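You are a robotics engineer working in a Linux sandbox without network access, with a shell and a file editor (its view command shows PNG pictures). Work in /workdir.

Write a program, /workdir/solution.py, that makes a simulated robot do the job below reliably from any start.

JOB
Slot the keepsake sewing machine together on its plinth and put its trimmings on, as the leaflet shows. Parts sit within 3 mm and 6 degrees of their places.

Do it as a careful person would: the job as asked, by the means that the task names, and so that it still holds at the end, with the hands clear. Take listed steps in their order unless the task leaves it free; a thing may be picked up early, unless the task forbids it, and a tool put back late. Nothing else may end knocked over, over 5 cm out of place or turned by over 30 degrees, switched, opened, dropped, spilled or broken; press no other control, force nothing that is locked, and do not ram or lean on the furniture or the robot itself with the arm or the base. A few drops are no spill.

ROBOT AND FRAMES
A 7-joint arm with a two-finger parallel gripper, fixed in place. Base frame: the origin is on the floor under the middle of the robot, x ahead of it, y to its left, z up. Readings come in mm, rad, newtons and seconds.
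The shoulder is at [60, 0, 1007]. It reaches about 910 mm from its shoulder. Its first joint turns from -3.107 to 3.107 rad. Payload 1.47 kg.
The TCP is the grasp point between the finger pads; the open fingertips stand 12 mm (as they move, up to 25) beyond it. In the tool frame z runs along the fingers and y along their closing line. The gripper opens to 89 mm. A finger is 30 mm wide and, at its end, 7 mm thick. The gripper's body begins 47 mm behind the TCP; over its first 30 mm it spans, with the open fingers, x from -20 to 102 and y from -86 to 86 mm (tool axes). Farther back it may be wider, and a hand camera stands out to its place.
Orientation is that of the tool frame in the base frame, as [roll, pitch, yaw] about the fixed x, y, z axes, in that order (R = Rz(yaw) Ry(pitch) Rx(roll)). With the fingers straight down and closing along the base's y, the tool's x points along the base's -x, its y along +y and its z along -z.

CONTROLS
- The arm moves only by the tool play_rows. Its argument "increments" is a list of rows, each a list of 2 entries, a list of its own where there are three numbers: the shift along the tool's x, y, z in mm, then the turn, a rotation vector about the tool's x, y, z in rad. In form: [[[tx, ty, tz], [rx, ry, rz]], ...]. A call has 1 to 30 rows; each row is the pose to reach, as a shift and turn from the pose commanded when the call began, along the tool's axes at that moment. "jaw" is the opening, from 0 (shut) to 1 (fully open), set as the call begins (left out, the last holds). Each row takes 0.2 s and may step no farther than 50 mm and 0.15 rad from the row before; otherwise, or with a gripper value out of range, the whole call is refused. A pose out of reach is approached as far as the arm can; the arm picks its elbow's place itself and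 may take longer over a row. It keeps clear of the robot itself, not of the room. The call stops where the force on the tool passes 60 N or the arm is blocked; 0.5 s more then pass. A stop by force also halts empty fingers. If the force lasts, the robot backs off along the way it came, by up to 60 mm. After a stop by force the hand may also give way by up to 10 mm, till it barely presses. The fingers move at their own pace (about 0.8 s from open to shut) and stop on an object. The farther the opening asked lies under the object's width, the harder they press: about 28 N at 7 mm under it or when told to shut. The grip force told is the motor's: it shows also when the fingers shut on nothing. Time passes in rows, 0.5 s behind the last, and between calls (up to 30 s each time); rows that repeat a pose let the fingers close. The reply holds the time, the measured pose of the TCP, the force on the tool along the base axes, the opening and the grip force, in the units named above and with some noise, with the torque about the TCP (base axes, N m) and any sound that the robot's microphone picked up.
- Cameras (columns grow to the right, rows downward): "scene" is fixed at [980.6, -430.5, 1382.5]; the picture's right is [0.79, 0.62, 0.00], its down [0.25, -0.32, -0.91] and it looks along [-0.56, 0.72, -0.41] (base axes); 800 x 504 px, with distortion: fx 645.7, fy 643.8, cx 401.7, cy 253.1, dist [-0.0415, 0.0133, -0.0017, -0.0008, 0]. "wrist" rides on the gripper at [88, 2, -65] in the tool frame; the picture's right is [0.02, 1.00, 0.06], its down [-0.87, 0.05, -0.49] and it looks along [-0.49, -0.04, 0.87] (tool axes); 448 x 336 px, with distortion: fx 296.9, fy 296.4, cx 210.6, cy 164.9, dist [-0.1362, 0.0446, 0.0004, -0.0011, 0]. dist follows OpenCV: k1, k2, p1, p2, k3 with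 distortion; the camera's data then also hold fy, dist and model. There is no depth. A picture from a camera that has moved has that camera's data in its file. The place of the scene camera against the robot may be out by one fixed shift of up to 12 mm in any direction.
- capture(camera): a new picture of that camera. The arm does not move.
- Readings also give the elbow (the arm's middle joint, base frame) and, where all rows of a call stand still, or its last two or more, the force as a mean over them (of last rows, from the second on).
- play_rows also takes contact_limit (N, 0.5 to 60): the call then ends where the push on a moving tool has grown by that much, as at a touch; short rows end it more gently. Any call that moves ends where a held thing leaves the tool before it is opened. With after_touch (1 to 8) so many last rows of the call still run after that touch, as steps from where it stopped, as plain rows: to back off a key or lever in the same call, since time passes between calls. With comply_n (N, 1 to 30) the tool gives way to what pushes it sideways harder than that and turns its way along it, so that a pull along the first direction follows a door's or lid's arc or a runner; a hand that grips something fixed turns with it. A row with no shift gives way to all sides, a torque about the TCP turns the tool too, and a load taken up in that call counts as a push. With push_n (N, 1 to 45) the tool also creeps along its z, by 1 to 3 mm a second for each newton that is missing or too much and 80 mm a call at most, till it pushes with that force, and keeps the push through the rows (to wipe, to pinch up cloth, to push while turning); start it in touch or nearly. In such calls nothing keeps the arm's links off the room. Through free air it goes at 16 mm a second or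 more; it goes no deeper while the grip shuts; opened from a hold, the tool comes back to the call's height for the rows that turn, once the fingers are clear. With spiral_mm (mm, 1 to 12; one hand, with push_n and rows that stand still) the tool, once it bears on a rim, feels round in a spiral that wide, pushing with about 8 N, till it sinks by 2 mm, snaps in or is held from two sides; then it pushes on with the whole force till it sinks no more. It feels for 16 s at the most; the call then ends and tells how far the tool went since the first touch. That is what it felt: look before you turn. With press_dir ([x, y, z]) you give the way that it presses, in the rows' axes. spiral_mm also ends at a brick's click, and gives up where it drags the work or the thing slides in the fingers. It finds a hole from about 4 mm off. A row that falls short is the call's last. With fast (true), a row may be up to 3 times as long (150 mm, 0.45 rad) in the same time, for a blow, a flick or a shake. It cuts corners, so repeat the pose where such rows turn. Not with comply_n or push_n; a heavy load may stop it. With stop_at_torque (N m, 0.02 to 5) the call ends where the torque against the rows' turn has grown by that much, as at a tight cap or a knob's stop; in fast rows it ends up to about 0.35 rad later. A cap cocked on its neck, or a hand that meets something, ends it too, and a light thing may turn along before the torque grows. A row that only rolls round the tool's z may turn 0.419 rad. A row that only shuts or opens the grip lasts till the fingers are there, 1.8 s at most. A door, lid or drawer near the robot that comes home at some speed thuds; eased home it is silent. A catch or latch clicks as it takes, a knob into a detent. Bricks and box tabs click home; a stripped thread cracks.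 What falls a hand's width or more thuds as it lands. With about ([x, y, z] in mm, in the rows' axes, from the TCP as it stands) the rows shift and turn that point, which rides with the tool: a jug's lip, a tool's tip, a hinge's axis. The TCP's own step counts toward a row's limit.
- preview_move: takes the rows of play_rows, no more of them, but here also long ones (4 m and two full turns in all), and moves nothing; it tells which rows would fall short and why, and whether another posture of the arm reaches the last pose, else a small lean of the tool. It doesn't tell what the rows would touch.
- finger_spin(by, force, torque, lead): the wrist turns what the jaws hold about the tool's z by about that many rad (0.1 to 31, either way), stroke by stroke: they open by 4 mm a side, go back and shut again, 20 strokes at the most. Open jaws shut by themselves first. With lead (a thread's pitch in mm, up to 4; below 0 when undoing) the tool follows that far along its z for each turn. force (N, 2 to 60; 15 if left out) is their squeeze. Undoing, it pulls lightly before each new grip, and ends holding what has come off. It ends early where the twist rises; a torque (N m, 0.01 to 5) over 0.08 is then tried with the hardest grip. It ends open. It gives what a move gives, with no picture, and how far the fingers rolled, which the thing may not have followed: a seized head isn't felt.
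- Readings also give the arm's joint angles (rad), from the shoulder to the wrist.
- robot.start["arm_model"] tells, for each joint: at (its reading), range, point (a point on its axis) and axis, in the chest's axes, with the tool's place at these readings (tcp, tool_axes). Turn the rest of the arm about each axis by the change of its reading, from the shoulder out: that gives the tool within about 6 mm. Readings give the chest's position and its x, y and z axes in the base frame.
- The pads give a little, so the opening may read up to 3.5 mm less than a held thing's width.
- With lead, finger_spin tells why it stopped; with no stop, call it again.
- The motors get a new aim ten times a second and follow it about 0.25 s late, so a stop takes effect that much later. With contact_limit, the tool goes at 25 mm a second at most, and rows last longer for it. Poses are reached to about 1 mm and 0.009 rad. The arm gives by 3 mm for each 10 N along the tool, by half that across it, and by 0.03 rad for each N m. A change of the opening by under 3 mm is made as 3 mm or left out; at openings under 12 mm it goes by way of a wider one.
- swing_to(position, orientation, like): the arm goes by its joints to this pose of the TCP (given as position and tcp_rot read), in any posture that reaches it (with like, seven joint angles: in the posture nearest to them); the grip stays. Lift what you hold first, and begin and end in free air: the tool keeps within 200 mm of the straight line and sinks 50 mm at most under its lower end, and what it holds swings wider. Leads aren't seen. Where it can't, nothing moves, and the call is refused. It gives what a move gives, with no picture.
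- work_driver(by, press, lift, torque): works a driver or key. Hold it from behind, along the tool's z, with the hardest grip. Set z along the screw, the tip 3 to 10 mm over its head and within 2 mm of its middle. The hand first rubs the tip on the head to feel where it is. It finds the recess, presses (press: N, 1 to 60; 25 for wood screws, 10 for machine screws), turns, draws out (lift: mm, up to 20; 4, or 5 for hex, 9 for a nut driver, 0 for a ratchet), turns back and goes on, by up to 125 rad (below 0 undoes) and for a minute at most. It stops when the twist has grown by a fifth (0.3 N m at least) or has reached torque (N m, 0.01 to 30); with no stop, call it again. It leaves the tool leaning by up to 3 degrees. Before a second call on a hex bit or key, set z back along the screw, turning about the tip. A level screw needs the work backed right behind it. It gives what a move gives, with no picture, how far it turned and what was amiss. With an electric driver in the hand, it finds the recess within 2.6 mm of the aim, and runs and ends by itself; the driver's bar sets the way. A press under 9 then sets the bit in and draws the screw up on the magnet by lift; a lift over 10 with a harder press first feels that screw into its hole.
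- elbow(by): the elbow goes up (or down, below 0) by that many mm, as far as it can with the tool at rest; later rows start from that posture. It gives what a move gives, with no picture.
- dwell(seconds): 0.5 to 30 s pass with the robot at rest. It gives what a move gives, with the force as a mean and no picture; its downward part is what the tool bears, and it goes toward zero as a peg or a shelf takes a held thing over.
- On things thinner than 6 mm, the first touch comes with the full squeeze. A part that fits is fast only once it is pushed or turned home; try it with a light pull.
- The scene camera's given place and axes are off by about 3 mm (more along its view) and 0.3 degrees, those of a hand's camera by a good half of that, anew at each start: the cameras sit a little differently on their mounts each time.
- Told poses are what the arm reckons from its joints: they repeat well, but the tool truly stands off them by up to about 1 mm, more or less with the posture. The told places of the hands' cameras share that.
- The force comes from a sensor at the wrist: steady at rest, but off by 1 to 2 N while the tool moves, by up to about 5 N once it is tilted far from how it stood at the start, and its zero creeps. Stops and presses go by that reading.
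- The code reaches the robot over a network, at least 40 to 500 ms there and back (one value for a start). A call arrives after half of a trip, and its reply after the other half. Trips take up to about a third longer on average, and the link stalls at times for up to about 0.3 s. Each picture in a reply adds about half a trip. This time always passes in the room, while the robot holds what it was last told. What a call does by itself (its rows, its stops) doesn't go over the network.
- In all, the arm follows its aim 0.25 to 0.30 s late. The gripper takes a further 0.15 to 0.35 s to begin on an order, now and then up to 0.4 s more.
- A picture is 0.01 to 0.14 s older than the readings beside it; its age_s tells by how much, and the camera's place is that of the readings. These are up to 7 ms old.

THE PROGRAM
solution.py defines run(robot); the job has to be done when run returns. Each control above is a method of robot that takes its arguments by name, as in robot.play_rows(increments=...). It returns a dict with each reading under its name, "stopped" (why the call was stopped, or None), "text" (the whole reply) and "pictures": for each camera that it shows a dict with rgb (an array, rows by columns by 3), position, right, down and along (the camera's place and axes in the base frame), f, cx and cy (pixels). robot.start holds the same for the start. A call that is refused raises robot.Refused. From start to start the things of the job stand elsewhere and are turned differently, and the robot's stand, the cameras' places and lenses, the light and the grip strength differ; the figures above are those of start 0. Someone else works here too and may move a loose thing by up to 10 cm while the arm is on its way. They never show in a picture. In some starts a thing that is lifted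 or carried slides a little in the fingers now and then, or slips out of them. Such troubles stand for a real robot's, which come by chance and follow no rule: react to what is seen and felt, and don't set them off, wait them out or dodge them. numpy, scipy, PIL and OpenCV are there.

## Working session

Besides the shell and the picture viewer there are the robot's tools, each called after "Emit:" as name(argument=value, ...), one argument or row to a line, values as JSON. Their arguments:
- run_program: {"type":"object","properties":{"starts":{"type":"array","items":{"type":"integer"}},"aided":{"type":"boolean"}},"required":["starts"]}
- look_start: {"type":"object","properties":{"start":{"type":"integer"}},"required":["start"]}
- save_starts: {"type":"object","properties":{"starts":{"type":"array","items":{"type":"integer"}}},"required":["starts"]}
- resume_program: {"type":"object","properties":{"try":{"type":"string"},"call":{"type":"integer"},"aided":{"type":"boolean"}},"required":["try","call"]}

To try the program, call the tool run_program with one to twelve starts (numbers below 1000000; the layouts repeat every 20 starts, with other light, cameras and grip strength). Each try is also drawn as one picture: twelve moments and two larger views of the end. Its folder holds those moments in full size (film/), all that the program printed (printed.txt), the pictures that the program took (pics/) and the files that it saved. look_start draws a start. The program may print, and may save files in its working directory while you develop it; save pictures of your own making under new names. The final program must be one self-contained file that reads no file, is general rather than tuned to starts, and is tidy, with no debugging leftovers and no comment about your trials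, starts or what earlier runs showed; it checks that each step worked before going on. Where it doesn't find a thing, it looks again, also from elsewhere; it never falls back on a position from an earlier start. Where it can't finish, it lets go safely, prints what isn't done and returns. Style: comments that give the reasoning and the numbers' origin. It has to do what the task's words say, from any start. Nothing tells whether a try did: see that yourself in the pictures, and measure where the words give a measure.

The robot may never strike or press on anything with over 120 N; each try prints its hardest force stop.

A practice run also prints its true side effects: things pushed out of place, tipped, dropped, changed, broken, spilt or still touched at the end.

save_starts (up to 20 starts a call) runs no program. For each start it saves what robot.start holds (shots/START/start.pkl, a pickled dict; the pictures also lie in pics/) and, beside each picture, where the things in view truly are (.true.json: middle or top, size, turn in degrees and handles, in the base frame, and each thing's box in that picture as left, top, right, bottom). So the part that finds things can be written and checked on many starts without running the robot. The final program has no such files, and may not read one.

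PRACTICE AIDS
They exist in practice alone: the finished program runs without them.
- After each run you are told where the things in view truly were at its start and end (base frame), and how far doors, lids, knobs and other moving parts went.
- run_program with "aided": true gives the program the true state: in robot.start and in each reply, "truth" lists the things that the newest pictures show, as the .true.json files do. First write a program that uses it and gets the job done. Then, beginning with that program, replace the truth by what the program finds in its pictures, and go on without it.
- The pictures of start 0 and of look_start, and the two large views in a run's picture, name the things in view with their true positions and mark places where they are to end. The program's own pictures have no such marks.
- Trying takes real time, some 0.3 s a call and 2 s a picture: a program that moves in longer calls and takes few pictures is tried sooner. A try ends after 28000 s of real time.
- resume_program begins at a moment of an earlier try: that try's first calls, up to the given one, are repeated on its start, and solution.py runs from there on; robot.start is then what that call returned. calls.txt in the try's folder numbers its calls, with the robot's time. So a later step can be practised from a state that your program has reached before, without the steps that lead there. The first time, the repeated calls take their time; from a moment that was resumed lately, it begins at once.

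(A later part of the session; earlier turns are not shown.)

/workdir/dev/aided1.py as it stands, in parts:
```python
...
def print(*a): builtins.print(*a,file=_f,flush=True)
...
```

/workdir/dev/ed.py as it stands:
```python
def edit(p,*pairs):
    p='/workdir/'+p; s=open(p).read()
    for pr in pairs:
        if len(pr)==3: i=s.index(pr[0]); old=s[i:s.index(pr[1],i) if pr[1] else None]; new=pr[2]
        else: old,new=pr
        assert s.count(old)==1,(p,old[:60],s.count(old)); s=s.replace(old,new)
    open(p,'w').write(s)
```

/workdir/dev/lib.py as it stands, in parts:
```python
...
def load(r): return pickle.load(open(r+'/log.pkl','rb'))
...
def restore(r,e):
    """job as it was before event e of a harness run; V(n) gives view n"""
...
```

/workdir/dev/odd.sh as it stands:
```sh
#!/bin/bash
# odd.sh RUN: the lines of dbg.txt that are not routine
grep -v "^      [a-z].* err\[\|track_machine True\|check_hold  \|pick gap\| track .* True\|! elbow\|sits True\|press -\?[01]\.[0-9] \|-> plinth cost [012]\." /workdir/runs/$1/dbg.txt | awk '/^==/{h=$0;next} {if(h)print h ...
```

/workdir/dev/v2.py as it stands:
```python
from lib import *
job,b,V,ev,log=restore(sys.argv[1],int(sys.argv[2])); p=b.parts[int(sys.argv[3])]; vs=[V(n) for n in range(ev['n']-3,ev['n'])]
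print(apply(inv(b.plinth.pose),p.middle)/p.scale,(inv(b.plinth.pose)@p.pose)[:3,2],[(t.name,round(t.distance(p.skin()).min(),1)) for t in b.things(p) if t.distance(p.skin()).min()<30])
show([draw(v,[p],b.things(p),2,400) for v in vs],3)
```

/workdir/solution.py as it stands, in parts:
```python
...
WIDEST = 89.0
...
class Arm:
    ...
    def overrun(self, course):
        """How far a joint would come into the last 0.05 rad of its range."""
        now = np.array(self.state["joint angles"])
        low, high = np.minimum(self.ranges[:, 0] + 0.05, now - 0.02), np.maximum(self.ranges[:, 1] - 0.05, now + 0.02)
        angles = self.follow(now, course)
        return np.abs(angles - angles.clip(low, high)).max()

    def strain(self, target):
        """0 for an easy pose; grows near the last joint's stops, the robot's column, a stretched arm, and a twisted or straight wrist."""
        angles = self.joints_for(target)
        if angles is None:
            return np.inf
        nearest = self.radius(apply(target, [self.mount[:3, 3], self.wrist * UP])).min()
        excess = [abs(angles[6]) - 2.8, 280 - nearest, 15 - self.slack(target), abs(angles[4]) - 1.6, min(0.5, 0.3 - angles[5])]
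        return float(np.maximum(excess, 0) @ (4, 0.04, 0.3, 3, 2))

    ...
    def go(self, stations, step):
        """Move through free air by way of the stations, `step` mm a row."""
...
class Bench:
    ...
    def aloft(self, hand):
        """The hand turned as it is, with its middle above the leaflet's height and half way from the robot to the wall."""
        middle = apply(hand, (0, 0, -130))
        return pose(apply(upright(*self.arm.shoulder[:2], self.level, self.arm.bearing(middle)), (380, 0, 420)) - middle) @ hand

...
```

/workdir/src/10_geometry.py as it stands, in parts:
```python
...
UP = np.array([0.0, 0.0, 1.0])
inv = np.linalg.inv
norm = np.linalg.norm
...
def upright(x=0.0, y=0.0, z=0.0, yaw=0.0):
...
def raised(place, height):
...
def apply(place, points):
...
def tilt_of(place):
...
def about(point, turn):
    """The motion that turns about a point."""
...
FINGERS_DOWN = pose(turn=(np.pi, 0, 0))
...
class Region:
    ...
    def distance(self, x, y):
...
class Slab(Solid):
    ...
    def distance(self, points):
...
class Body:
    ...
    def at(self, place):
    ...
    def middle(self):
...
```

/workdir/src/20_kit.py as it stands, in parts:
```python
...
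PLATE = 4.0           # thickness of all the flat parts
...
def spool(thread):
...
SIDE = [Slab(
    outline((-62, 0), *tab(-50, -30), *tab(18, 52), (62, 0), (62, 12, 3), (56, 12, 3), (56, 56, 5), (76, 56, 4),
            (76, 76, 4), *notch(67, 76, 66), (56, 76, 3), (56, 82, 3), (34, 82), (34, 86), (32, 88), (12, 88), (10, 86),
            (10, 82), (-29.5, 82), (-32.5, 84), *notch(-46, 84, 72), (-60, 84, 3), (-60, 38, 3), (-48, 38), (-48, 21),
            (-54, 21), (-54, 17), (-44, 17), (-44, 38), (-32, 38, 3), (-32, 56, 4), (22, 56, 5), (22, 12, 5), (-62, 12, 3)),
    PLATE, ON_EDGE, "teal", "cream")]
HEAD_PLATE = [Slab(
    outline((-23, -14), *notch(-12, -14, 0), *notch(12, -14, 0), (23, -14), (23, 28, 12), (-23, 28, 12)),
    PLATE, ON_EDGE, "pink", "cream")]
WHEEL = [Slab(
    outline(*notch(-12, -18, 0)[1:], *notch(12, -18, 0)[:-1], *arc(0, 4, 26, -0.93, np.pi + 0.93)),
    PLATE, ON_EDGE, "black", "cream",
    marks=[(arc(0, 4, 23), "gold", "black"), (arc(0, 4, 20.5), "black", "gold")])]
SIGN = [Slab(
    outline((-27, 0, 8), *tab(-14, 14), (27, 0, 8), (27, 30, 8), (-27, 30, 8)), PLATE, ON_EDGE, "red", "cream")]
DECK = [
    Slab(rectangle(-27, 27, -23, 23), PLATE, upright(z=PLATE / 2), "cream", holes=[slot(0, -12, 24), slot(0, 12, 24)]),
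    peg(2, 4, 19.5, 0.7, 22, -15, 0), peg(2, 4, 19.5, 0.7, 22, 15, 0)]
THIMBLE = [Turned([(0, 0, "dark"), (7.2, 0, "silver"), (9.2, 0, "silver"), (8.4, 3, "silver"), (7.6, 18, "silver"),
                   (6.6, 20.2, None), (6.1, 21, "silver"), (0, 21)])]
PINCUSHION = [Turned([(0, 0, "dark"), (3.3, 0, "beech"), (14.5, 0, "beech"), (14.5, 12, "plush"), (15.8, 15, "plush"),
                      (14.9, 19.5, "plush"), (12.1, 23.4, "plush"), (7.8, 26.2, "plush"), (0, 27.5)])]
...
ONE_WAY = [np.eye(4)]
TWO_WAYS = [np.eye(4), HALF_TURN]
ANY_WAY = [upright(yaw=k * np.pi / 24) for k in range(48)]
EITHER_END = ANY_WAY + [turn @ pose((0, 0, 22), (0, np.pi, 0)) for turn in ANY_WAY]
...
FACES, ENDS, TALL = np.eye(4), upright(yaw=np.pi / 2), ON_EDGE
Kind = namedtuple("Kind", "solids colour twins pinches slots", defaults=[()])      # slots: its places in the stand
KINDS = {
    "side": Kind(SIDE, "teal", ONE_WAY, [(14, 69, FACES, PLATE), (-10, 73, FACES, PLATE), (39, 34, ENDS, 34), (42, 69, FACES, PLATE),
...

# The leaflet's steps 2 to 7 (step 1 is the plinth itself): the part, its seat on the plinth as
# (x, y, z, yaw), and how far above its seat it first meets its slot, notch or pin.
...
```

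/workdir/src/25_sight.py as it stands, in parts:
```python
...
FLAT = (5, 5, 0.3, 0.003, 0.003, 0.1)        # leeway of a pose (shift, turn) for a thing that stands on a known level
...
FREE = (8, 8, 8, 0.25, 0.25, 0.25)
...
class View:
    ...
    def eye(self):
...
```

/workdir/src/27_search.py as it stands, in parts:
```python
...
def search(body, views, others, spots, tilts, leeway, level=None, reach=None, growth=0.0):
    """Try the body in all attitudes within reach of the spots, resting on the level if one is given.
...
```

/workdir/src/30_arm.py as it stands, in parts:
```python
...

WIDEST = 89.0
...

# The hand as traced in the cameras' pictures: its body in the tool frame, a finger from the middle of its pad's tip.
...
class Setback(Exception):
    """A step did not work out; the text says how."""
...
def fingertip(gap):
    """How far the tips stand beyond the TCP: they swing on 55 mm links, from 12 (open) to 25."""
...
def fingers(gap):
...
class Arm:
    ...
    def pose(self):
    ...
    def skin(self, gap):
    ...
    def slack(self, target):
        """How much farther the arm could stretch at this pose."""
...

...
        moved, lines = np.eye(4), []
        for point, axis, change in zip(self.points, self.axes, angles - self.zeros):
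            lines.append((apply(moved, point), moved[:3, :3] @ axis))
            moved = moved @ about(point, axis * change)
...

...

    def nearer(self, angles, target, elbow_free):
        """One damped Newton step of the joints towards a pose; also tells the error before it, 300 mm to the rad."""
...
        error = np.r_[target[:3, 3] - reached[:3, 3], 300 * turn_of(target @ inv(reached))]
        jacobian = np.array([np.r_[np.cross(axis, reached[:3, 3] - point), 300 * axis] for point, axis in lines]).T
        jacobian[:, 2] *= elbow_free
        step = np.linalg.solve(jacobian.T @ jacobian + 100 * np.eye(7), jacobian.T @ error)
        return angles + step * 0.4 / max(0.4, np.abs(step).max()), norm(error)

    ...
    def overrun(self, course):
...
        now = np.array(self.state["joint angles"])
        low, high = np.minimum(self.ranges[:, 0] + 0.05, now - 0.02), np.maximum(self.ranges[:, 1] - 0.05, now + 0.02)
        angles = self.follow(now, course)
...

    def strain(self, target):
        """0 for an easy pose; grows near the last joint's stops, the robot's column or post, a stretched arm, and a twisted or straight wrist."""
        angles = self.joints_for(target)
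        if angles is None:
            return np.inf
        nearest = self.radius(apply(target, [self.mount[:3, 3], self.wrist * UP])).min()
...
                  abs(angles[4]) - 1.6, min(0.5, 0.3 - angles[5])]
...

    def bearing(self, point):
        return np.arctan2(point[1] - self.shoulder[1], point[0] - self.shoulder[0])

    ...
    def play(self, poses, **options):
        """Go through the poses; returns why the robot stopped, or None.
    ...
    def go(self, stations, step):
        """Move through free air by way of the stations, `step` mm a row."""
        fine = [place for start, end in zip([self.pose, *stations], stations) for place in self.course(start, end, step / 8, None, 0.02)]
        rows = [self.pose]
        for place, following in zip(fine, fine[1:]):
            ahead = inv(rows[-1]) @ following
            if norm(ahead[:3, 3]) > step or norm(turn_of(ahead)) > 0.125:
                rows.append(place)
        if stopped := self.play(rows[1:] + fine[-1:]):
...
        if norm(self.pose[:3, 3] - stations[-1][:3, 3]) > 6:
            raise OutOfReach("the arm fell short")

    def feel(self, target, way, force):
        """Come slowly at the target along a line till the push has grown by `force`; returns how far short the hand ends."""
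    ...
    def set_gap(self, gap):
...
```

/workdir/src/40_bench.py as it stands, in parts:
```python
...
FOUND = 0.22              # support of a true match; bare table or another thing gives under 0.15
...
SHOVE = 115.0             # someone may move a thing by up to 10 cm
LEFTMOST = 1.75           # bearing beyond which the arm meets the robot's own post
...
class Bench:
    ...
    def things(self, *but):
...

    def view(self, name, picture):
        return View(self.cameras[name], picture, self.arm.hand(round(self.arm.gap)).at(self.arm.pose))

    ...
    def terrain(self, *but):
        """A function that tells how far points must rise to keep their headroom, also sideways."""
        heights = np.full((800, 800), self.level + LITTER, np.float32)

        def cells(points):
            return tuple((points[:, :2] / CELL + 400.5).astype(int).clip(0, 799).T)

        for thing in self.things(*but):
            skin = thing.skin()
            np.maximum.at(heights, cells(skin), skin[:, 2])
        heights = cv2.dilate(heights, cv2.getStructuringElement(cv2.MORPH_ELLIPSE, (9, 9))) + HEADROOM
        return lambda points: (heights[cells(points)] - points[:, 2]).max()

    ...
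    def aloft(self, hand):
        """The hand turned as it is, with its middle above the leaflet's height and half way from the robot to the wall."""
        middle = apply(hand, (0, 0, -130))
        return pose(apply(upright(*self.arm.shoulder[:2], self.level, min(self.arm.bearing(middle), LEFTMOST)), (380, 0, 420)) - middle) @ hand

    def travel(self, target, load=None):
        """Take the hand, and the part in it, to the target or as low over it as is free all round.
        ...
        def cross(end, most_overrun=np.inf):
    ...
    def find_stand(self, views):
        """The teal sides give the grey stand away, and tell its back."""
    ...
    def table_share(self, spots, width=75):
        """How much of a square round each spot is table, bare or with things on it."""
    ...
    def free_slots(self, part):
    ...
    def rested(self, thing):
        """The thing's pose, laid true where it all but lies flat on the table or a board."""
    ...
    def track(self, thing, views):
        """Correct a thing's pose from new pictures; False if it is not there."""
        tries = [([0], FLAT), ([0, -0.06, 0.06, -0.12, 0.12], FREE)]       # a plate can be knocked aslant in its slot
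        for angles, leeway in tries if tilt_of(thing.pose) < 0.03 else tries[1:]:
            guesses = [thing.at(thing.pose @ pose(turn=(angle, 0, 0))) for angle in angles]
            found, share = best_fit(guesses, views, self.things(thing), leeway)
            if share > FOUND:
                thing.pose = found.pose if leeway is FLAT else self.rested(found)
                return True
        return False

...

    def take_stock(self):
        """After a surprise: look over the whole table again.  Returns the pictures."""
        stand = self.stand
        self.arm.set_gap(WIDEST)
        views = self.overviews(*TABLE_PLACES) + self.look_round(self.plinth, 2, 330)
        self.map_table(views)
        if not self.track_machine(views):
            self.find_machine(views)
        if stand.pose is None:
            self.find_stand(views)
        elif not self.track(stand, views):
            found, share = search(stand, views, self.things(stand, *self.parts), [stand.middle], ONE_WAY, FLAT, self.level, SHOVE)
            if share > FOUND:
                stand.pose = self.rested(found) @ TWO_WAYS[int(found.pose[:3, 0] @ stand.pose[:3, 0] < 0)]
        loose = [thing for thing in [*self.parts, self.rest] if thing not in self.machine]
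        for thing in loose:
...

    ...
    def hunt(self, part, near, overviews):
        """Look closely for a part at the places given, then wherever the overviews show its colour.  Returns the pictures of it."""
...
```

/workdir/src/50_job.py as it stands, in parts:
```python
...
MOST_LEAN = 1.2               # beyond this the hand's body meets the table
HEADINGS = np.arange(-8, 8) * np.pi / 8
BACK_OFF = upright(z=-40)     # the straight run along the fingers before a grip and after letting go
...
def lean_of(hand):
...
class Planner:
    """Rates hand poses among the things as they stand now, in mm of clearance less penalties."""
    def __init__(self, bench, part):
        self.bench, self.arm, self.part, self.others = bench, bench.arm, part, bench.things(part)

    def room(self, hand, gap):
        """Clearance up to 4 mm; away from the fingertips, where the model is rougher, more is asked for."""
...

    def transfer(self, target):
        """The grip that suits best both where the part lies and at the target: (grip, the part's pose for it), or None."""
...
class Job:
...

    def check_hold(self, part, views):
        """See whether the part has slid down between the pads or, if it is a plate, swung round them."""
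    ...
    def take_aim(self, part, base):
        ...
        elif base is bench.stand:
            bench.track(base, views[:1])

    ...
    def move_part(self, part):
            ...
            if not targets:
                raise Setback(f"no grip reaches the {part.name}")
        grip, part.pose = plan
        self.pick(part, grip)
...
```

View /workdir/pics/m.png

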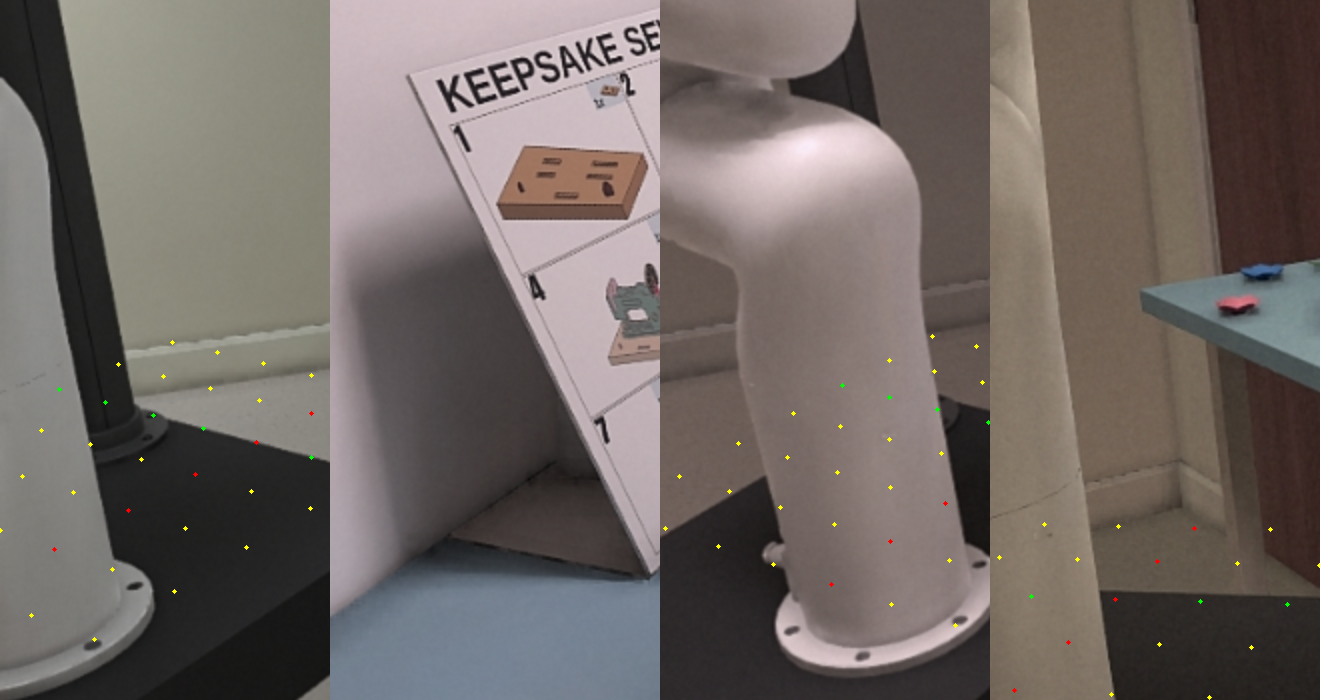

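```bash
cd /workdir/dev; cat > e1.py <<'E'
from ed import edit
edit('src/30_arm.py',
("WIDEST = 89.0\n","WIDEST = 89.0\nPOST = (-105, 165)        # the post on the robot's own platform; the arm touches it with its middle line 105 mm away\n"),
("    def nearer(self, angles, target, elbow_free):","        error = np.r_",
'''    def chain(self, angles):
        """Each joint's line (point, axis) at these angles, and the tool's pose."""
        moved, lines = np.eye(4), []
        for point, axis, change in zip(self.points, self.axes, angles - self.zeros):
            lines.append((apply(moved, point), moved[:3, :3] @ axis))
            moved = moved @ about(point, axis * change)
        return np.array(lines), moved @ self.tool

    def post_room(self, angles):
        """How far the upper arm and the forearm keep from the post."""
        joints = self.chain(angles)[0][[1, 3, 5], 0, :2]
        return norm(np.linspace(joints[:2], joints[1:], 12) - POST, axis=2).min() - 105

    def nearer(self, angles, target, elbow_free):
        """One damped Newton step of the joints towards a pose; also tells the error before it, 300 mm to the rad."""
        lines, reached = self.chain(angles)
'''),
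('''        """How far a joint would come into the last 0.05 rad of its range."""''','''        """How far a joint would come into the last 0.05 rad of its range, or the arm into the last 18 mm before the post (as 0.6)."""'''),
("        return np.abs(angles - angles.clip(low, high)).max()\n",
'''        intrusion = min(18, self.post_room(now) - 2) - min(map(self.post_room, angles[::-3]))
        return max(np.abs(angles - angles.clip(low, high)).max(), intrusion / 30)
'''),
("the robot's column, a stretched arm","the robot's column or post, a stretched arm"),
("        excess = [abs(angles[6])","    def bearing",
'''        excess = [abs(angles[6]) - 2.8, 280 - nearest, 28 - self.post_room(angles), 15 - self.slack(target),
                  abs(angles[4]) - 1.6, min(0.5, 0.3 - angles[5])]
        return float(np.maximum(excess, 0) @ (4, 0.04, 0.3, 0.3, 3, 2))

'''),
('''        if stopped := self.play(rows[1:] + fine[-1:]):
            raise Setback(stopped)
''','''        if stopped := self.play(rows[1:] + fine[-1:]):
            raise (OutOfReach if "robot's body" in stopped else Setback)(stopped)
'''))
edit('src/40_bench.py',
("self.level, self.arm.bearing(middle)), (380","self.level, min(self.arm.bearing(middle), LEFTMOST)), (380"))
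E
python e1.py; python s57.py | tail -2; python - <<'E'
from lib import *
for i in range(20):
    f=glob.glob('/workdir/shots/%d/start.pkl'%i)
    if f:
        s=pickle.load(open(f[0],'rb')); p=np.array(s['pictures']['scene']['position']); r=norm(p[:2]-[60,0])
        if r<950: print(i,p.round(),'r %.0f b %.2f'%(r,np.arctan2(p[1],p[0]-60)),'home',np.round(s['position']),s['joint angles'][0])
E
```

```text
34 [196. 609. 982.] lean 0.10 [ 1.51  0.53 -0.28  1.3   0.25  1.31  1.71] [[86.0, 191.0, 1234.0], [191.0, 526.0, 1226.0]]
[1.32 0.52 0.   1.3  0.1  1.3  1.79] 0.0
1 [-299.  639. 1093.] r 733 b 2.08 home [ 241.  362. 1043.] 1.105
2 [ 675. -393. 1147.] r 730 b -0.57 home [362. 346. 972.] 0.826
3 [ 797. -207. 1231.] r 766 b -0.27 home [ 239.  412. 1003.] 1.129
4 [ 590. -725. 1270.] r 898 b -0.94 home [118. 484. 981.] 1.45
5 [-234.  494. 1103.] r 575 b 2.11 home [ 446.  290. 1060.] 0.62
6 [-330.  656. 1149.] r 763 b 2.11 home [ 446.   81. 1071.] 1.531
7 [ 409. -505. 1115.] r 614 b -0.97 home [ 364.  145. 1079.] 1.131
9 [ 423. -351. 1123.] r 505 b -0.77 home [ 282.  385. 1053.] 1.019
10 [ 630. -515. 1062.] r 769 b -0.73 home [375. 160. 993.] 0.998
11 [-444.  501. 1207.] r 711 b 2.36 home [ 363.  386. 1043.] 0.869
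12 [ 568. -406. 1124.] r 650 b -0.67 home [ 160.  372. 1032.] 1.321
13 [-439.  410. 1186.] r 646 b 2.45 home [ 412.  173. 1013.] 1.246
14 [ 685. -365. 1173.] r 723 b -0.53 home [ 470.  254. 1085.] 0.492
15 [ 628. -361. 1221.] r 673 b -0.57 home [  80.  487. 1058.] 1.517
16 [-309.  260. 1088.] r 451 b 2.53 home [ 414.  208. 1027.] 0.948
17 [-369.  766. 1098.] r 878 b 2.08 home [126. 447. 997.] 1.368
18 [ 683.  -83. 1146.] r 629 b -0.13 home [ 162.  370. 1066.] 1.286
19 [ 398. -424. 1072.] r 542 b -0.90 home [ 369.  132. 1061.] 1.208
```

```bash
cd /workdir; dev/odd.sh 017_start63 130 | sed -n '/== thimble/,$p' | grep -v "identify.* 0\.[01][0-9] \[\|TRUTH\|None$" | head -16; echo; dev/odd.sh 017_start65 130 | sed -n '/== head/,/== hand/p' | grep -v "identify.* 0\.[01][0-9] \[\|None$" | head -36
```

```text
== thimble t=752 real=792 [ 0.7  0.4 -0.   1.8  0.2  1.  -1.7]
     ! play_rows ['heard: thud'] None z=890
  SETBACK TEST DROP at 0.69 z=890 gap 21.4
     ! play_rows ['heard: thud, thud'] None z=890
  [e120 p120] take_stock lost: thimble (33s)
  [e127 p123] identify thimble [419. 403. 746.] 0.20 [0.1, 0.18, 0.19, 0.13] err[151.9 343.3 684.9] t88/90 (12s)
  [e128 p126] identify thimble [680. 418. 771.] 0.23 [0.12, 0.23, 0.09, 0.13] err[465.3 417.3 690.5] t44/90 (15s)
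  [e126 p129] hunt thimble err[465.3 417.3 690.5] t44/90 (103s)
  [e132 p131] track thimble False 0.0 err[465.3 417.3 690.5] t44/90
  SETBACK the thimble is not where it was
  [e133 p137] take_stock lost: thimble (33s)
  [e140 p140] identify thimble [621. 368. 746.] 0.27 [0.21, 0.27, 0.18, 0.16] err[433.1 429.8 699.6] t85/90 (9s)
  [e143 p149] identify thimble [-40. 706. 759.] 0.22 [0.11, 0.13, 0.16, 0.25] err[-314.7  635.3  681.1] t88/90 (22s)
  [e139 p149] hunt thimble err[433.1 429.8 699.9] t90/90 (153s)
  [e146 p151] track thimble False 0.06 err[433.1 429.8 699.9] t90/90
  SETBACK the thimble is not where it was

== head plate t=993 real=1780 [ 0.7  0.3 -0.3  1.9  0.1  1.   2.2]
  [e101 p102] track head plate False 0.09 err[24.  37.8 -1.9] t6/0
  SETBACK the head plate is not where it was
  [e104 p108] track parts stand False 0.1 err[25.1 55.1 -1.1] t0/0
  [e110 p108] track heart sign False 0.05 err[46.5 44.2 -1. ] t0/0
  [e102 p108] take_stock lost: (25s)
  [e113 p111] identify head plate [394. 438. 763.] 0.39 [0.1, 0.25, 0.0, 0.11] err[-0.2 -1.1 -1.1] t0/0 (19s)
  [e112 p111] hunt head plate err[-0.2 -1.1 -1.1] t0/0 (31s)
== hand wheel t=1139 real=1906 [ 0.1  0.5  0.6  1.6 -0.3  1.1 -2.2]
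```

```bash
cd /workdir; dev/odd.sh 017_start65 140 | sed -n '2,/== head/p' | grep -v "identify.* 0\.[01][0-9] \[\|None$\|TRUTH moved \(hand\|heart\|pink\)\|take_stock" | head -44
```

```text
== side t=138 real=198 [ 0.7  0.4 -0.3  1.7  0.1  1.   2.1]
  SETBACK TEST DROP at 0.56 z=876 gap 12.0
  [e17 p28] track hand wheel False 0.18 err[ 0.8  1.5 -1.7] t0/7
  [e26 p31] identify side [519. 347. 763.] 0.30 [0.06, 0.13, 0.3, 0.13] err[ 0.1 -0.1 -4.4] t93/98 (249s)
  [e27 p34] identify side [456. 298. 764.] 0.60 [0.24, 0.12, 0.11, 0.6] err[-0.4 -1.  -0.1] t98/98 (34s)
  [e25 p34] hunt side err[-0.4 -1.  -0.1] t98/98 (315s)
  [e29 p34] transfer side -> parts stand cost 3.9 w32 open42 lean 0.88 room 4.0
     TRUTH moved grey parts stand [36. 69.  0.] tilt 0
     TRUTH moved keepsake leaflet [2. 2. 0.] tilt 0
     TRUTH moved grey parts stand [4. 2. 0.] tilt 0
     TRUTH moved grey parts stand [0. 7. 0.] tilt 0
     TRUTH moved leaf spray [-2.  3.  0.] tilt 0
     ! play_rows ['out of reach, approached as far as the arm can: row 5 (row 5: joint 6 at its end (1 is at the shoulder); short by 7.0 mm 
  SETBACK the arm fell short
     ! swing_to [] None z=1050
     TRUTH moved small cream petal ring [ 17. -36.   1.] tilt 180
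  [e41 p49] identify side [289. 457. 763.] 0.50 [0.4, 0.44, 0.1, 0.5] err[-0.7 -0.   0.9] t90/90
  [e40 p49] hunt side err[-0.7 -0.  -0.9] t90/90 (16s)
  [e43 p49] transfer side -> parts stand cost 8.0 w32 open42 lean 0.63 room 1.2
     feel 3 short 5.9 [-1.8, 0.5, 1.0]
     ! play_rows [] stopped in row 4: the held thing left the tool; the commanded pose is now the measured one z=856
  SETBACK stopped in row 4: the held thing left the tool; the commanded pose is now the measured one
  [e48 p57] track parts stand False 0.09 err[-19.3 -82.1   8.3] t26/0
  [e49 p57] track head plate False 0.09 err[-39.  -59.   -1.4] t0/0
  [e55 p57] track heart sign False 0.01 err[-65.8 -63.3  -0.9] t0/0
  [e58 p60] identify side [304. 454. 763.] 0.27 [0.05, 0.13, 0.05, 0.14] err[ 0.2 -0.4  0.9] t90/90 (146s)
  [e59 p63] identify side [210. 487. 836.] 0.22 [0.07, 0.43, 0.43, 0.13] err[-0.2 -0.2  0.8] t90/90 (31s)
  [e60 p66] identify side [579. 292. 824.] 0.25 [0.12, 0.09, 0.25, 0.28] err[-7.  -3.4 -4.8] t172/0 (76s)
  [e61 p69] identify side [570. 217. 812.] 0.23 [0.1, 0.04, 0.24, 0.11] err[ 9.4 18.9 -5.5] t6/0 (94s)
  [e57 p72] hunt side err[ 0.2 -0.4 -0.9] t90/90 (549s)
  [e64 p72] transfer side -> parts stand cost 8.0 w32 open42 lean 0.79 room 1.2
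     feel 3 short 6.2 [-2.0, 0.6, 1.1]
     TRUTH moved small cream petal ring [105.  32.  12.] tilt 180
     TRUTH moved small cream petal ring [-11.  -3.  -8.] tilt 134
  [e72 p81] identify side [470. 518. 763.] 0.37 [0.18, 0.37, 0.37, 0.11] err[-0.4 -1.1 -0.4] t3/3 (131s)
  [e71 p81] hunt side err[-0.4 -1.1 -0.4] t3/3 (140s)
     ! play_rows [] stopped in row 5: the held thing left the tool; the commanded pose is now the measured one z=902
  SETBACK stopped in row 5: the held thing left the tool; the commanded pose is now the measured one
  [e80 p89] track hand wheel False 0.16 err[ 0.1 -0.6 -1.8] t0/0
  [e89 p92] identify side [478. 478. 763.] 0.44 [0.44, 0.1, 0.22, 0.44] err[-0.  -1.3 -1.5] t0/0 (109s)
  [e88 p92] hunt side err[-0.  -1.3 -1.5] t0/0 (121s)
     TRUTH moved grey parts stand [-26. -56.   0.] tilt 0
     TRUTH moved small cream petal ring [ -7. -21.  -2.] tilt 144
  [e93 p96] check_hold SLID [0.33, 0.36] [1.1 0.1 3.  1.4] err[-0.4 -0.9 -0.2] t1/1
```

```bash
cd /workdir; sed -n '/e29 p34/,/SETBACK/p' runs/017_start65/dbg.txt | grep -v "TRUTH moved \(heart\|pink\)" | cut -c1-150 | head -16; echo ...; sed -n '/e88 p92/,/e93 p96/p' runs/017_start65/dbg.txt | cut -c1-150
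```

```text
  [e29 p34] transfer side -> parts stand cost 3.9 w32 open42 lean 0.88 room 4.0
  [e31 p36] track side True 0.57 err[ 0.9  0.3 -0.4] t98/98
  [e30 p36] pick gap 31.6 (24s)
     TRUTH moved hand wheel [52. 79.  0.] tilt 8
     TRUTH moved grey parts stand [36. 69.  0.] tilt 0
     TRUTH moved keepsake leaflet [2. 2. 0.] tilt 0
  [e32 p38] check_hold  [0.42, 0.43] [-0.4 -0.3  0.  -0.4] err[ 1.4  0.6 -0. ] t1/1
  [e33 p38] track parts stand True 0.6 err[-21.  -69.1   7. ] t28/0
     TRUTH moved hand wheel [4. 3. 0.] tilt 8
     TRUTH moved grey parts stand [4. 2. 0.] tilt 0
  [e34 p40] check_hold  [0.37, 0.42] [-0.8  0.1 -1.1 -1.1] err[ 0.7 -0.2 -1.7] t28/28
  [e35 p40] track parts stand True 0.29 err[-21.1 -70.3   8.6] t31/0
     TRUTH moved hand wheel [1. 8. 0.] tilt 8
     TRUTH moved grey parts stand [0. 7. 0.] tilt 0
     TRUTH moved leaf spray [-2.  3.  0.] tilt 0
  [e36 p42] check_hold  [0.35, 0.41] [-0.7  0.1 -0.8 -1.2] err[ 0.3 -0.1 -1.3] t31/31
...
  [e88 p92] hunt side err[-0.  -1.3 -1.5] t0/0 (121s)
  [e90 p92] transfer side -> plinth cost 0.5 w4 open13 lean 0.00 room 4.0 (16s)
  [e92 p94] track side True 0.37 err[ 0.5 -1.1 -2.1] t0/0
  [e91 p94] pick gap 3.6 (25s)
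     TRUTH moved pink head plate [-25. -40.   0.] tilt 0
     TRUTH moved hand wheel [-40. -65.   0.] tilt 7
     TRUTH moved heart sign [-47. -45.   0.] tilt 0
     TRUTH moved grey parts stand [-26. -56.   0.] tilt 0
     TRUTH moved small cream petal ring [ -7. -21.  -2.] tilt 144
  [e93 p96] check_hold SLID [0.33, 0.36] [1.1 0.1 3.  1.4] err[-0.4 -0.9 -0.2] t1/1
```

```bash
cd /workdir/dev; cat > e1.py <<'E'
from ed import edit
edit('src/40_bench.py',
("    def view(self, name, picture):",
'''    def obstacles(self, *but):
        """A plate that has not been found may stand in any of its slots."""
        missing = [part for part in self.parts if part.pose is None]
        return self.things(*but) + [part.at(place) for part in missing for place in self.free_slots(part)]

    def view(self, name, picture):'''),
("        for thing in self.things(*but):\n            skin = thing.skin()","        for thing in self.obstacles(*but):\n            skin = thing.skin()"),
("        tries = [([0], FLAT)","            guesses = [thing.at(thing.pose @",
'''        tries = [([0], FLAT if tilt_of(thing.pose) < 0.03 else FREE)]
        if thing in self.parts and thing.kind.slots:       # a plate can be knocked aslant in its slot
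            tries.append(([-0.06, 0.06, -0.12, 0.12], (2, 2, 1, 0.03, 0.06, 0.02)))
        for angles, leeway in tries:
'''),
("    def take_stock(self):","        self.arm.set_gap(WIDEST)",
'''    def track_stand(self, views):
        """Follow the stand, and the plates in it, also if it has been shoved."""
        stand, before = self.stand, self.stand.pose
        plates = [thing for thing in self.things(stand) if tilt_of(thing.pose) < 0.15 and stand.distance(thing.skin()).min() < -3]
        if not self.track(stand, views):
            found, share = search(stand, views, self.things(stand, *plates), [stand.middle], ONE_WAY, FLAT, self.level, SHOVE)
            if share > FOUND:
                stand.pose = self.rested(found) @ TWO_WAYS[int(found.pose[:3, 0] @ before[:3, 0] < 0)]
        for plate in plates:
            plate.pose = stand.pose @ inv(before) @ plate.pose

    def take_stock(self):
        """After a surprise: look over the whole table again.  Returns the pictures."""
'''),
("        if stand.pose is None:\n            self.find_stand(views)","        loose = ",
'''        if self.stand.pose is None:
            self.find_stand(views)
        else:
            self.track_stand(views)
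'''))
edit('src/50_job.py',
("bench, bench.arm, part, bench.things(part)","bench, bench.arm, part, bench.obstacles(part)"),
("            bench.track(base, views[:1])","            bench.track_stand(views[:1])"))
E
python e1.py
python - <<'E'
from lib import *
job,b,V,ev,log=restore('017_start65',30); print(apply(inv(b.leaflets[0].pose),[751,-194,763]))
E
grep -m1 -B3 "no grip" ../runs/017_start64/dbg.txt | head -1; grep -m1 -B3 "no grip" ../runs/017_start40/dbg.txt | head -1
```

```text
[ 480.41 -240.1    16.07]
  [e134 p141] transfer thimble -> table None
  [e211 p193] transfer heart sign -> table None
```

```bash
cd /workdir/dev; python v2.py 017_start64 134 7; cp ../pics/m.png /tmp/a.png; python v2.py 017_start40 211 9; python - <<'E'
import cv2,numpy as np
a=cv2.imread('/tmp/a.png'); b=cv2.imread('/workdir/pics/m.png'); cv2.imwrite('/workdir/pics/m.png',cv2.resize(np.vstack([a,b]),None,fx=.8,fy=.8))
E
```

```text
[ 78.45 -61.88  -6.82] [-0.88  0.47 -0.  ] [('plinth', np.float64(1.3)), ('leaflet', np.float64(17.7))]
[-34.46 -35.05  15.03] [-0.64  0.43  0.64] [('plinth', np.float64(0.3)), ('side', np.float64(10.6)), ('head plate', np.float64(28.6)), ('pincushion', np.float64(0.1))]
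```

View /workdir/pics/m.png

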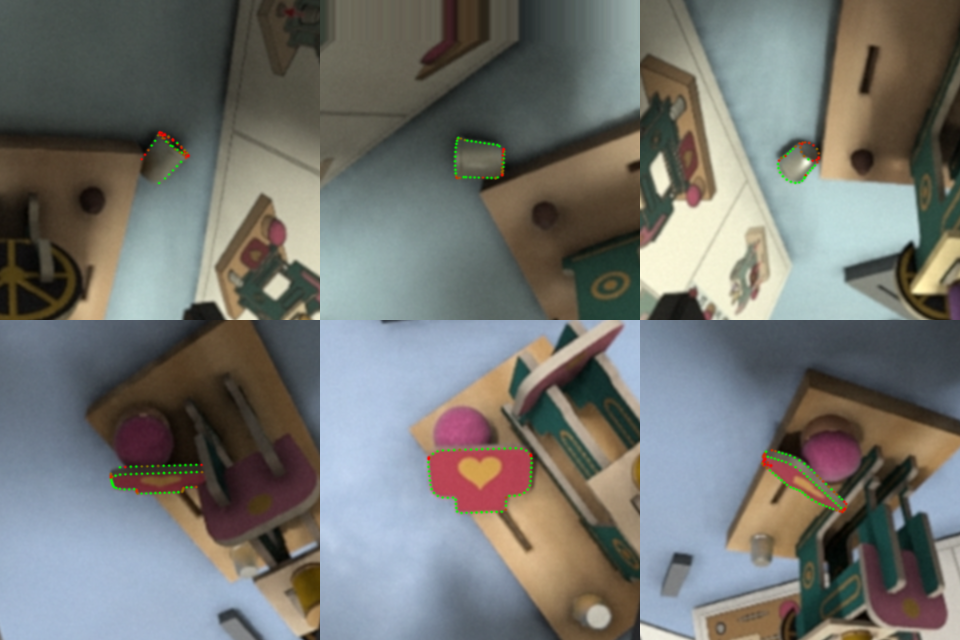

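```bash
cd /workdir/dev; cat > e1.py <<'E'
from ed import edit
edit('src/20_kit.py',
("KINDS = {","# The leaflet's steps",
'''SPOOL_PINCHES = [(0, 13, ENDS, 18), (0, 11, TALL, 22), (0, 18, ENDS, 18)]
KINDS = {
    "side": Kind(SIDE, "teal", ONE_WAY,
                 [(14, 69, FACES, PLATE), (-10, 73, FACES, PLATE), (39, 34, ENDS, 34), (42, 69, FACES, PLATE), (-8, 69, TALL, 26),
                  (-46, 46, ENDS, 28), (0, 6, FACES, PLATE), (-6, 41, TALL, 82), (48, 30, FACES, PLATE), (-50, 58, FACES, PLATE)],
                 [(0, 78, 0), (0, 28, 0)]),
    "head plate": Kind(HEAD_PLATE, "pink", TWO_WAYS,
                       [(0, 22, FACES, PLATE), (0, 8, ENDS, 46), (0, 7, TALL, 42), (0, -6, FACES, PLATE), (17, 8, FACES, PLATE)],
                       [(-44, -25, 2), (42, -25, 2)]),
    "hand wheel": Kind(WHEEL, "gold", TWO_WAYS,
                       [(0, 26, FACES, PLATE), (0, 4, ENDS, 52), (0, 6, TALL, 48), (0, -10, FACES, PLATE), (20, 6, FACES, PLATE)],
                       [(-44, -25, 6), (42, -25, 6)]),
    "heart sign": Kind(SIGN, "red", TWO_WAYS,
                       [(0, 16, ENDS, 54), (0, 22, FACES, PLATE), (0, 9.5, TALL, 41), (0, -3, FACES, PLATE), (21, 15, FACES, PLATE)],
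                       [(0, -78, 0)]),
    "spool deck": Kind(DECK, "cream", TWO_WAYS,
                       [(0, 14, ENDS, 34), (0, 2, ENDS, 54), (0, 2, FACES, 46), (15, 14, FACES, 4), (23, 2, TALL, PLATE)]),
    "yellow spool": Kind(spool("yellow"), "yellow", EITHER_END, SPOOL_PINCHES),
    "purple spool": Kind(spool("purple"), "purple", EITHER_END, SPOOL_PINCHES),
    "thimble": Kind(THIMBLE, "silver", ANY_WAY, [(0, 12, ENDS, 17.5), (0, 10.5, TALL, 21), (0, 17, ENDS, 16), (0, 3, ENDS, 18)]),
    "pincushion": Kind(PINCUSHION, "plush", ANY_WAY, [(0, 13, ENDS, 31.5), (0, 13.7, TALL, 27.5), (0, 5, ENDS, 29)]),
}

'''))
edit('src/50_job.py',
("    def transfer(self, target):",
'''    def stroke(self, way):
        """Where the shut fingers can come down beside the part to push it that way, or None."""
        part, skin = self.part, self.arm.skin(0)
        leans = [(0, 0, 0), (0, -0.4, 0), (0, 0.3, 0), (0.4, 0, 0), (-0.4, 0, 0)]
        for aside, lean, yaw in itertools.product((0, 6, -6, 12, -12), leans, HEADINGS):
            hand = upright(yaw=yaw) @ pose(turn=lean) @ FINGERS_DOWN @ upright(z=-fingertip(0))
            hand = pose(part.middle + aside * np.cross(UP, way)) @ hand
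            hand = raised(hand, max(part.middle[2] - 3, part.lowest + 1.2) - apply(hand, skin)[:, 2].min())
            if self.room(hand, 0) < 1 or self.arm.strain(hand) > 1:
                continue
            reach = max((back for back in range(0, 110, 3) if part.distance(apply(hand, skin) - back * way).min() < 1), default=-1)
            start = pose(-(reach + 5) * way) @ hand
            if reach >= 0 and min(self.room(pose(shift) @ start, 0) for shift in (0 * UP, 25 * UP, 50 * UP, STROKE / 2 * way, STROKE * way)) >= 1:
                return start
        return None

    def nudge(self):
        """How to push a hemmed-in part into the open, and not off the table: (the hand's pose at the start, the way), or None."""
        part, skin = self.part, self.part.skin()
        fences = [other for other in self.others if other.skin(6)[:, 2].max() > part.lowest + 2]

        def freedom(way):
            gaps = [min(fence.distance(skin + step * way).min() for fence in fences) for step in np.linspace(5, STROKE - 5, 5)]
            return min(gaps[-1], 20) + 3 * min(0, *gaps) + 60 * (self.bench.table_share(part.middle + [2 * STROKE * way])[0] - 1)

        for way in sorted((upright(yaw=heading)[:3, 0] for heading in HEADINGS), key=freedom, reverse=True):
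            if freedom(way) > -10 and (start := self.stroke(way)) is not None:
                return start, way
        return None

    def transfer(self, target):'''),
("HEADINGS = np.arange","STROKE = 35.0                 # of a nudge: enough to make room for a finger\nHEADINGS = np.arange"),
("    def check_hold(self, part, views):",
'''    def nudge(self, part):
        """Push a part that no grip reaches a little way with the shut fingers."""
        arm, plan = self.arm, Planner(self.bench, part).nudge()
        if not plan:
            raise Setback(f"the fingers cannot get at the {part.name}")
        start, way = plan
        arm.set_gap(0)
        self.bench.travel(raised(start, 50))
        arm.feel(start, UP, 3)
        arm.feel(pose(STROKE * way) @ arm.pose, way, 4)
        arm.go([pose(-3 * way) @ arm.pose, pose(50 * UP - 3 * way) @ arm.pose], 8)
        arm.set_gap(WIDEST / 2)
        self.bench.hunt(part, [part.middle + STROKE * way], [])

    def check_hold(self, part, views):'''),
('''                raise Setback(f"no grip reaches the {part.name}")
''','''                self.nudge(part)
                return False
'''))
E
python e1.py; cat > p5.py <<'E'
from lib import *
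for a in sys.argv[1:]:
    r,e,i=a.split(':'); job,b,V,ev,log=restore(r,int(e)); p=b.parts[int(i)]; P=Planner(b,p); t0=time.time(); n=P.nudge(); B=inv(b.plinth.pose)
    print(a,apply(B,p.middle),n and (apply(B@n[0],(0,0,24)),B[:3,:3]@n[1],lean_of(n[0])),'%.0fs'%(time.time()-t0))
E
(python p5.py 017_start64:134:7; python p4.py 017_start64:134:7) & (python p5.py 017_start40:211:9 016_start47:210:8; python p4.py 017_start40:211:9); wait
```

```text
017_start64:134:7 [ 73.27 -57.8   -6.37] None 2s
017_start40:211:9 [-33.57 -34.15  14.64] (array([-72.07, -58.79,  16.78]), array([0.95, 0.3 , 0.  ]), np.float64(0.3999999999999999)) 10s
016_start47:210:8 [  8.7  -21.66  15.15] (array([ 41.16, -24.33,  17.28]), array([-0.99, -0.11,  0.  ]), np.float64(0.3999999999999999)) 5s
017_start40:211:9 heart sign [364.73 395.38 736.27] [-2.  -1.6  0.4  0.8  1.2  1.6] 0s
   plinth 0.0 None 6s
   parts stand 0.0 cost 9.7 w4 lean 0.96 11s
017_start64:134:7 thimble [472.49 284.45 730.75] [0.  0.4 0.8 1.2] 0s
   plinth 0.0 None 3s
   table 0.0 None 6s
   table 0.5 None 12s
   table 1.6 cost 7.9 w17 lean 0.30 21s
     then plinth cost 8.6 w15 lean 1.10
     then table cost 4.2 w15 lean 1.10
```

```bash
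cd /workdir && wc -l src/*.py && cat dev/build.sh
```

```text
  331 src/10_geometry.py
  119 src/20_kit.py
  207 src/25_sight.py
  119 src/27_search.py
  228 src/30_arm.py
  418 src/40_bench.py
  399 src/50_job.py
 1821 total
#!/bin/bash
# build.sh [extra files]: joins the sources into solution.py
cd /workdir; python - "$@" <<'P'
import glob,sys
open('solution.py','w').write('\n\n\n'.join(open(p).read().strip('\n') for p in sorted(glob.glob('src/*.py'))+sys.argv[1:])+'\n')
P
cd /tmp && python -c "import sys; sys.path.insert(0,'/workdir'); import solution" && wc -l /workdir/solution.py
```

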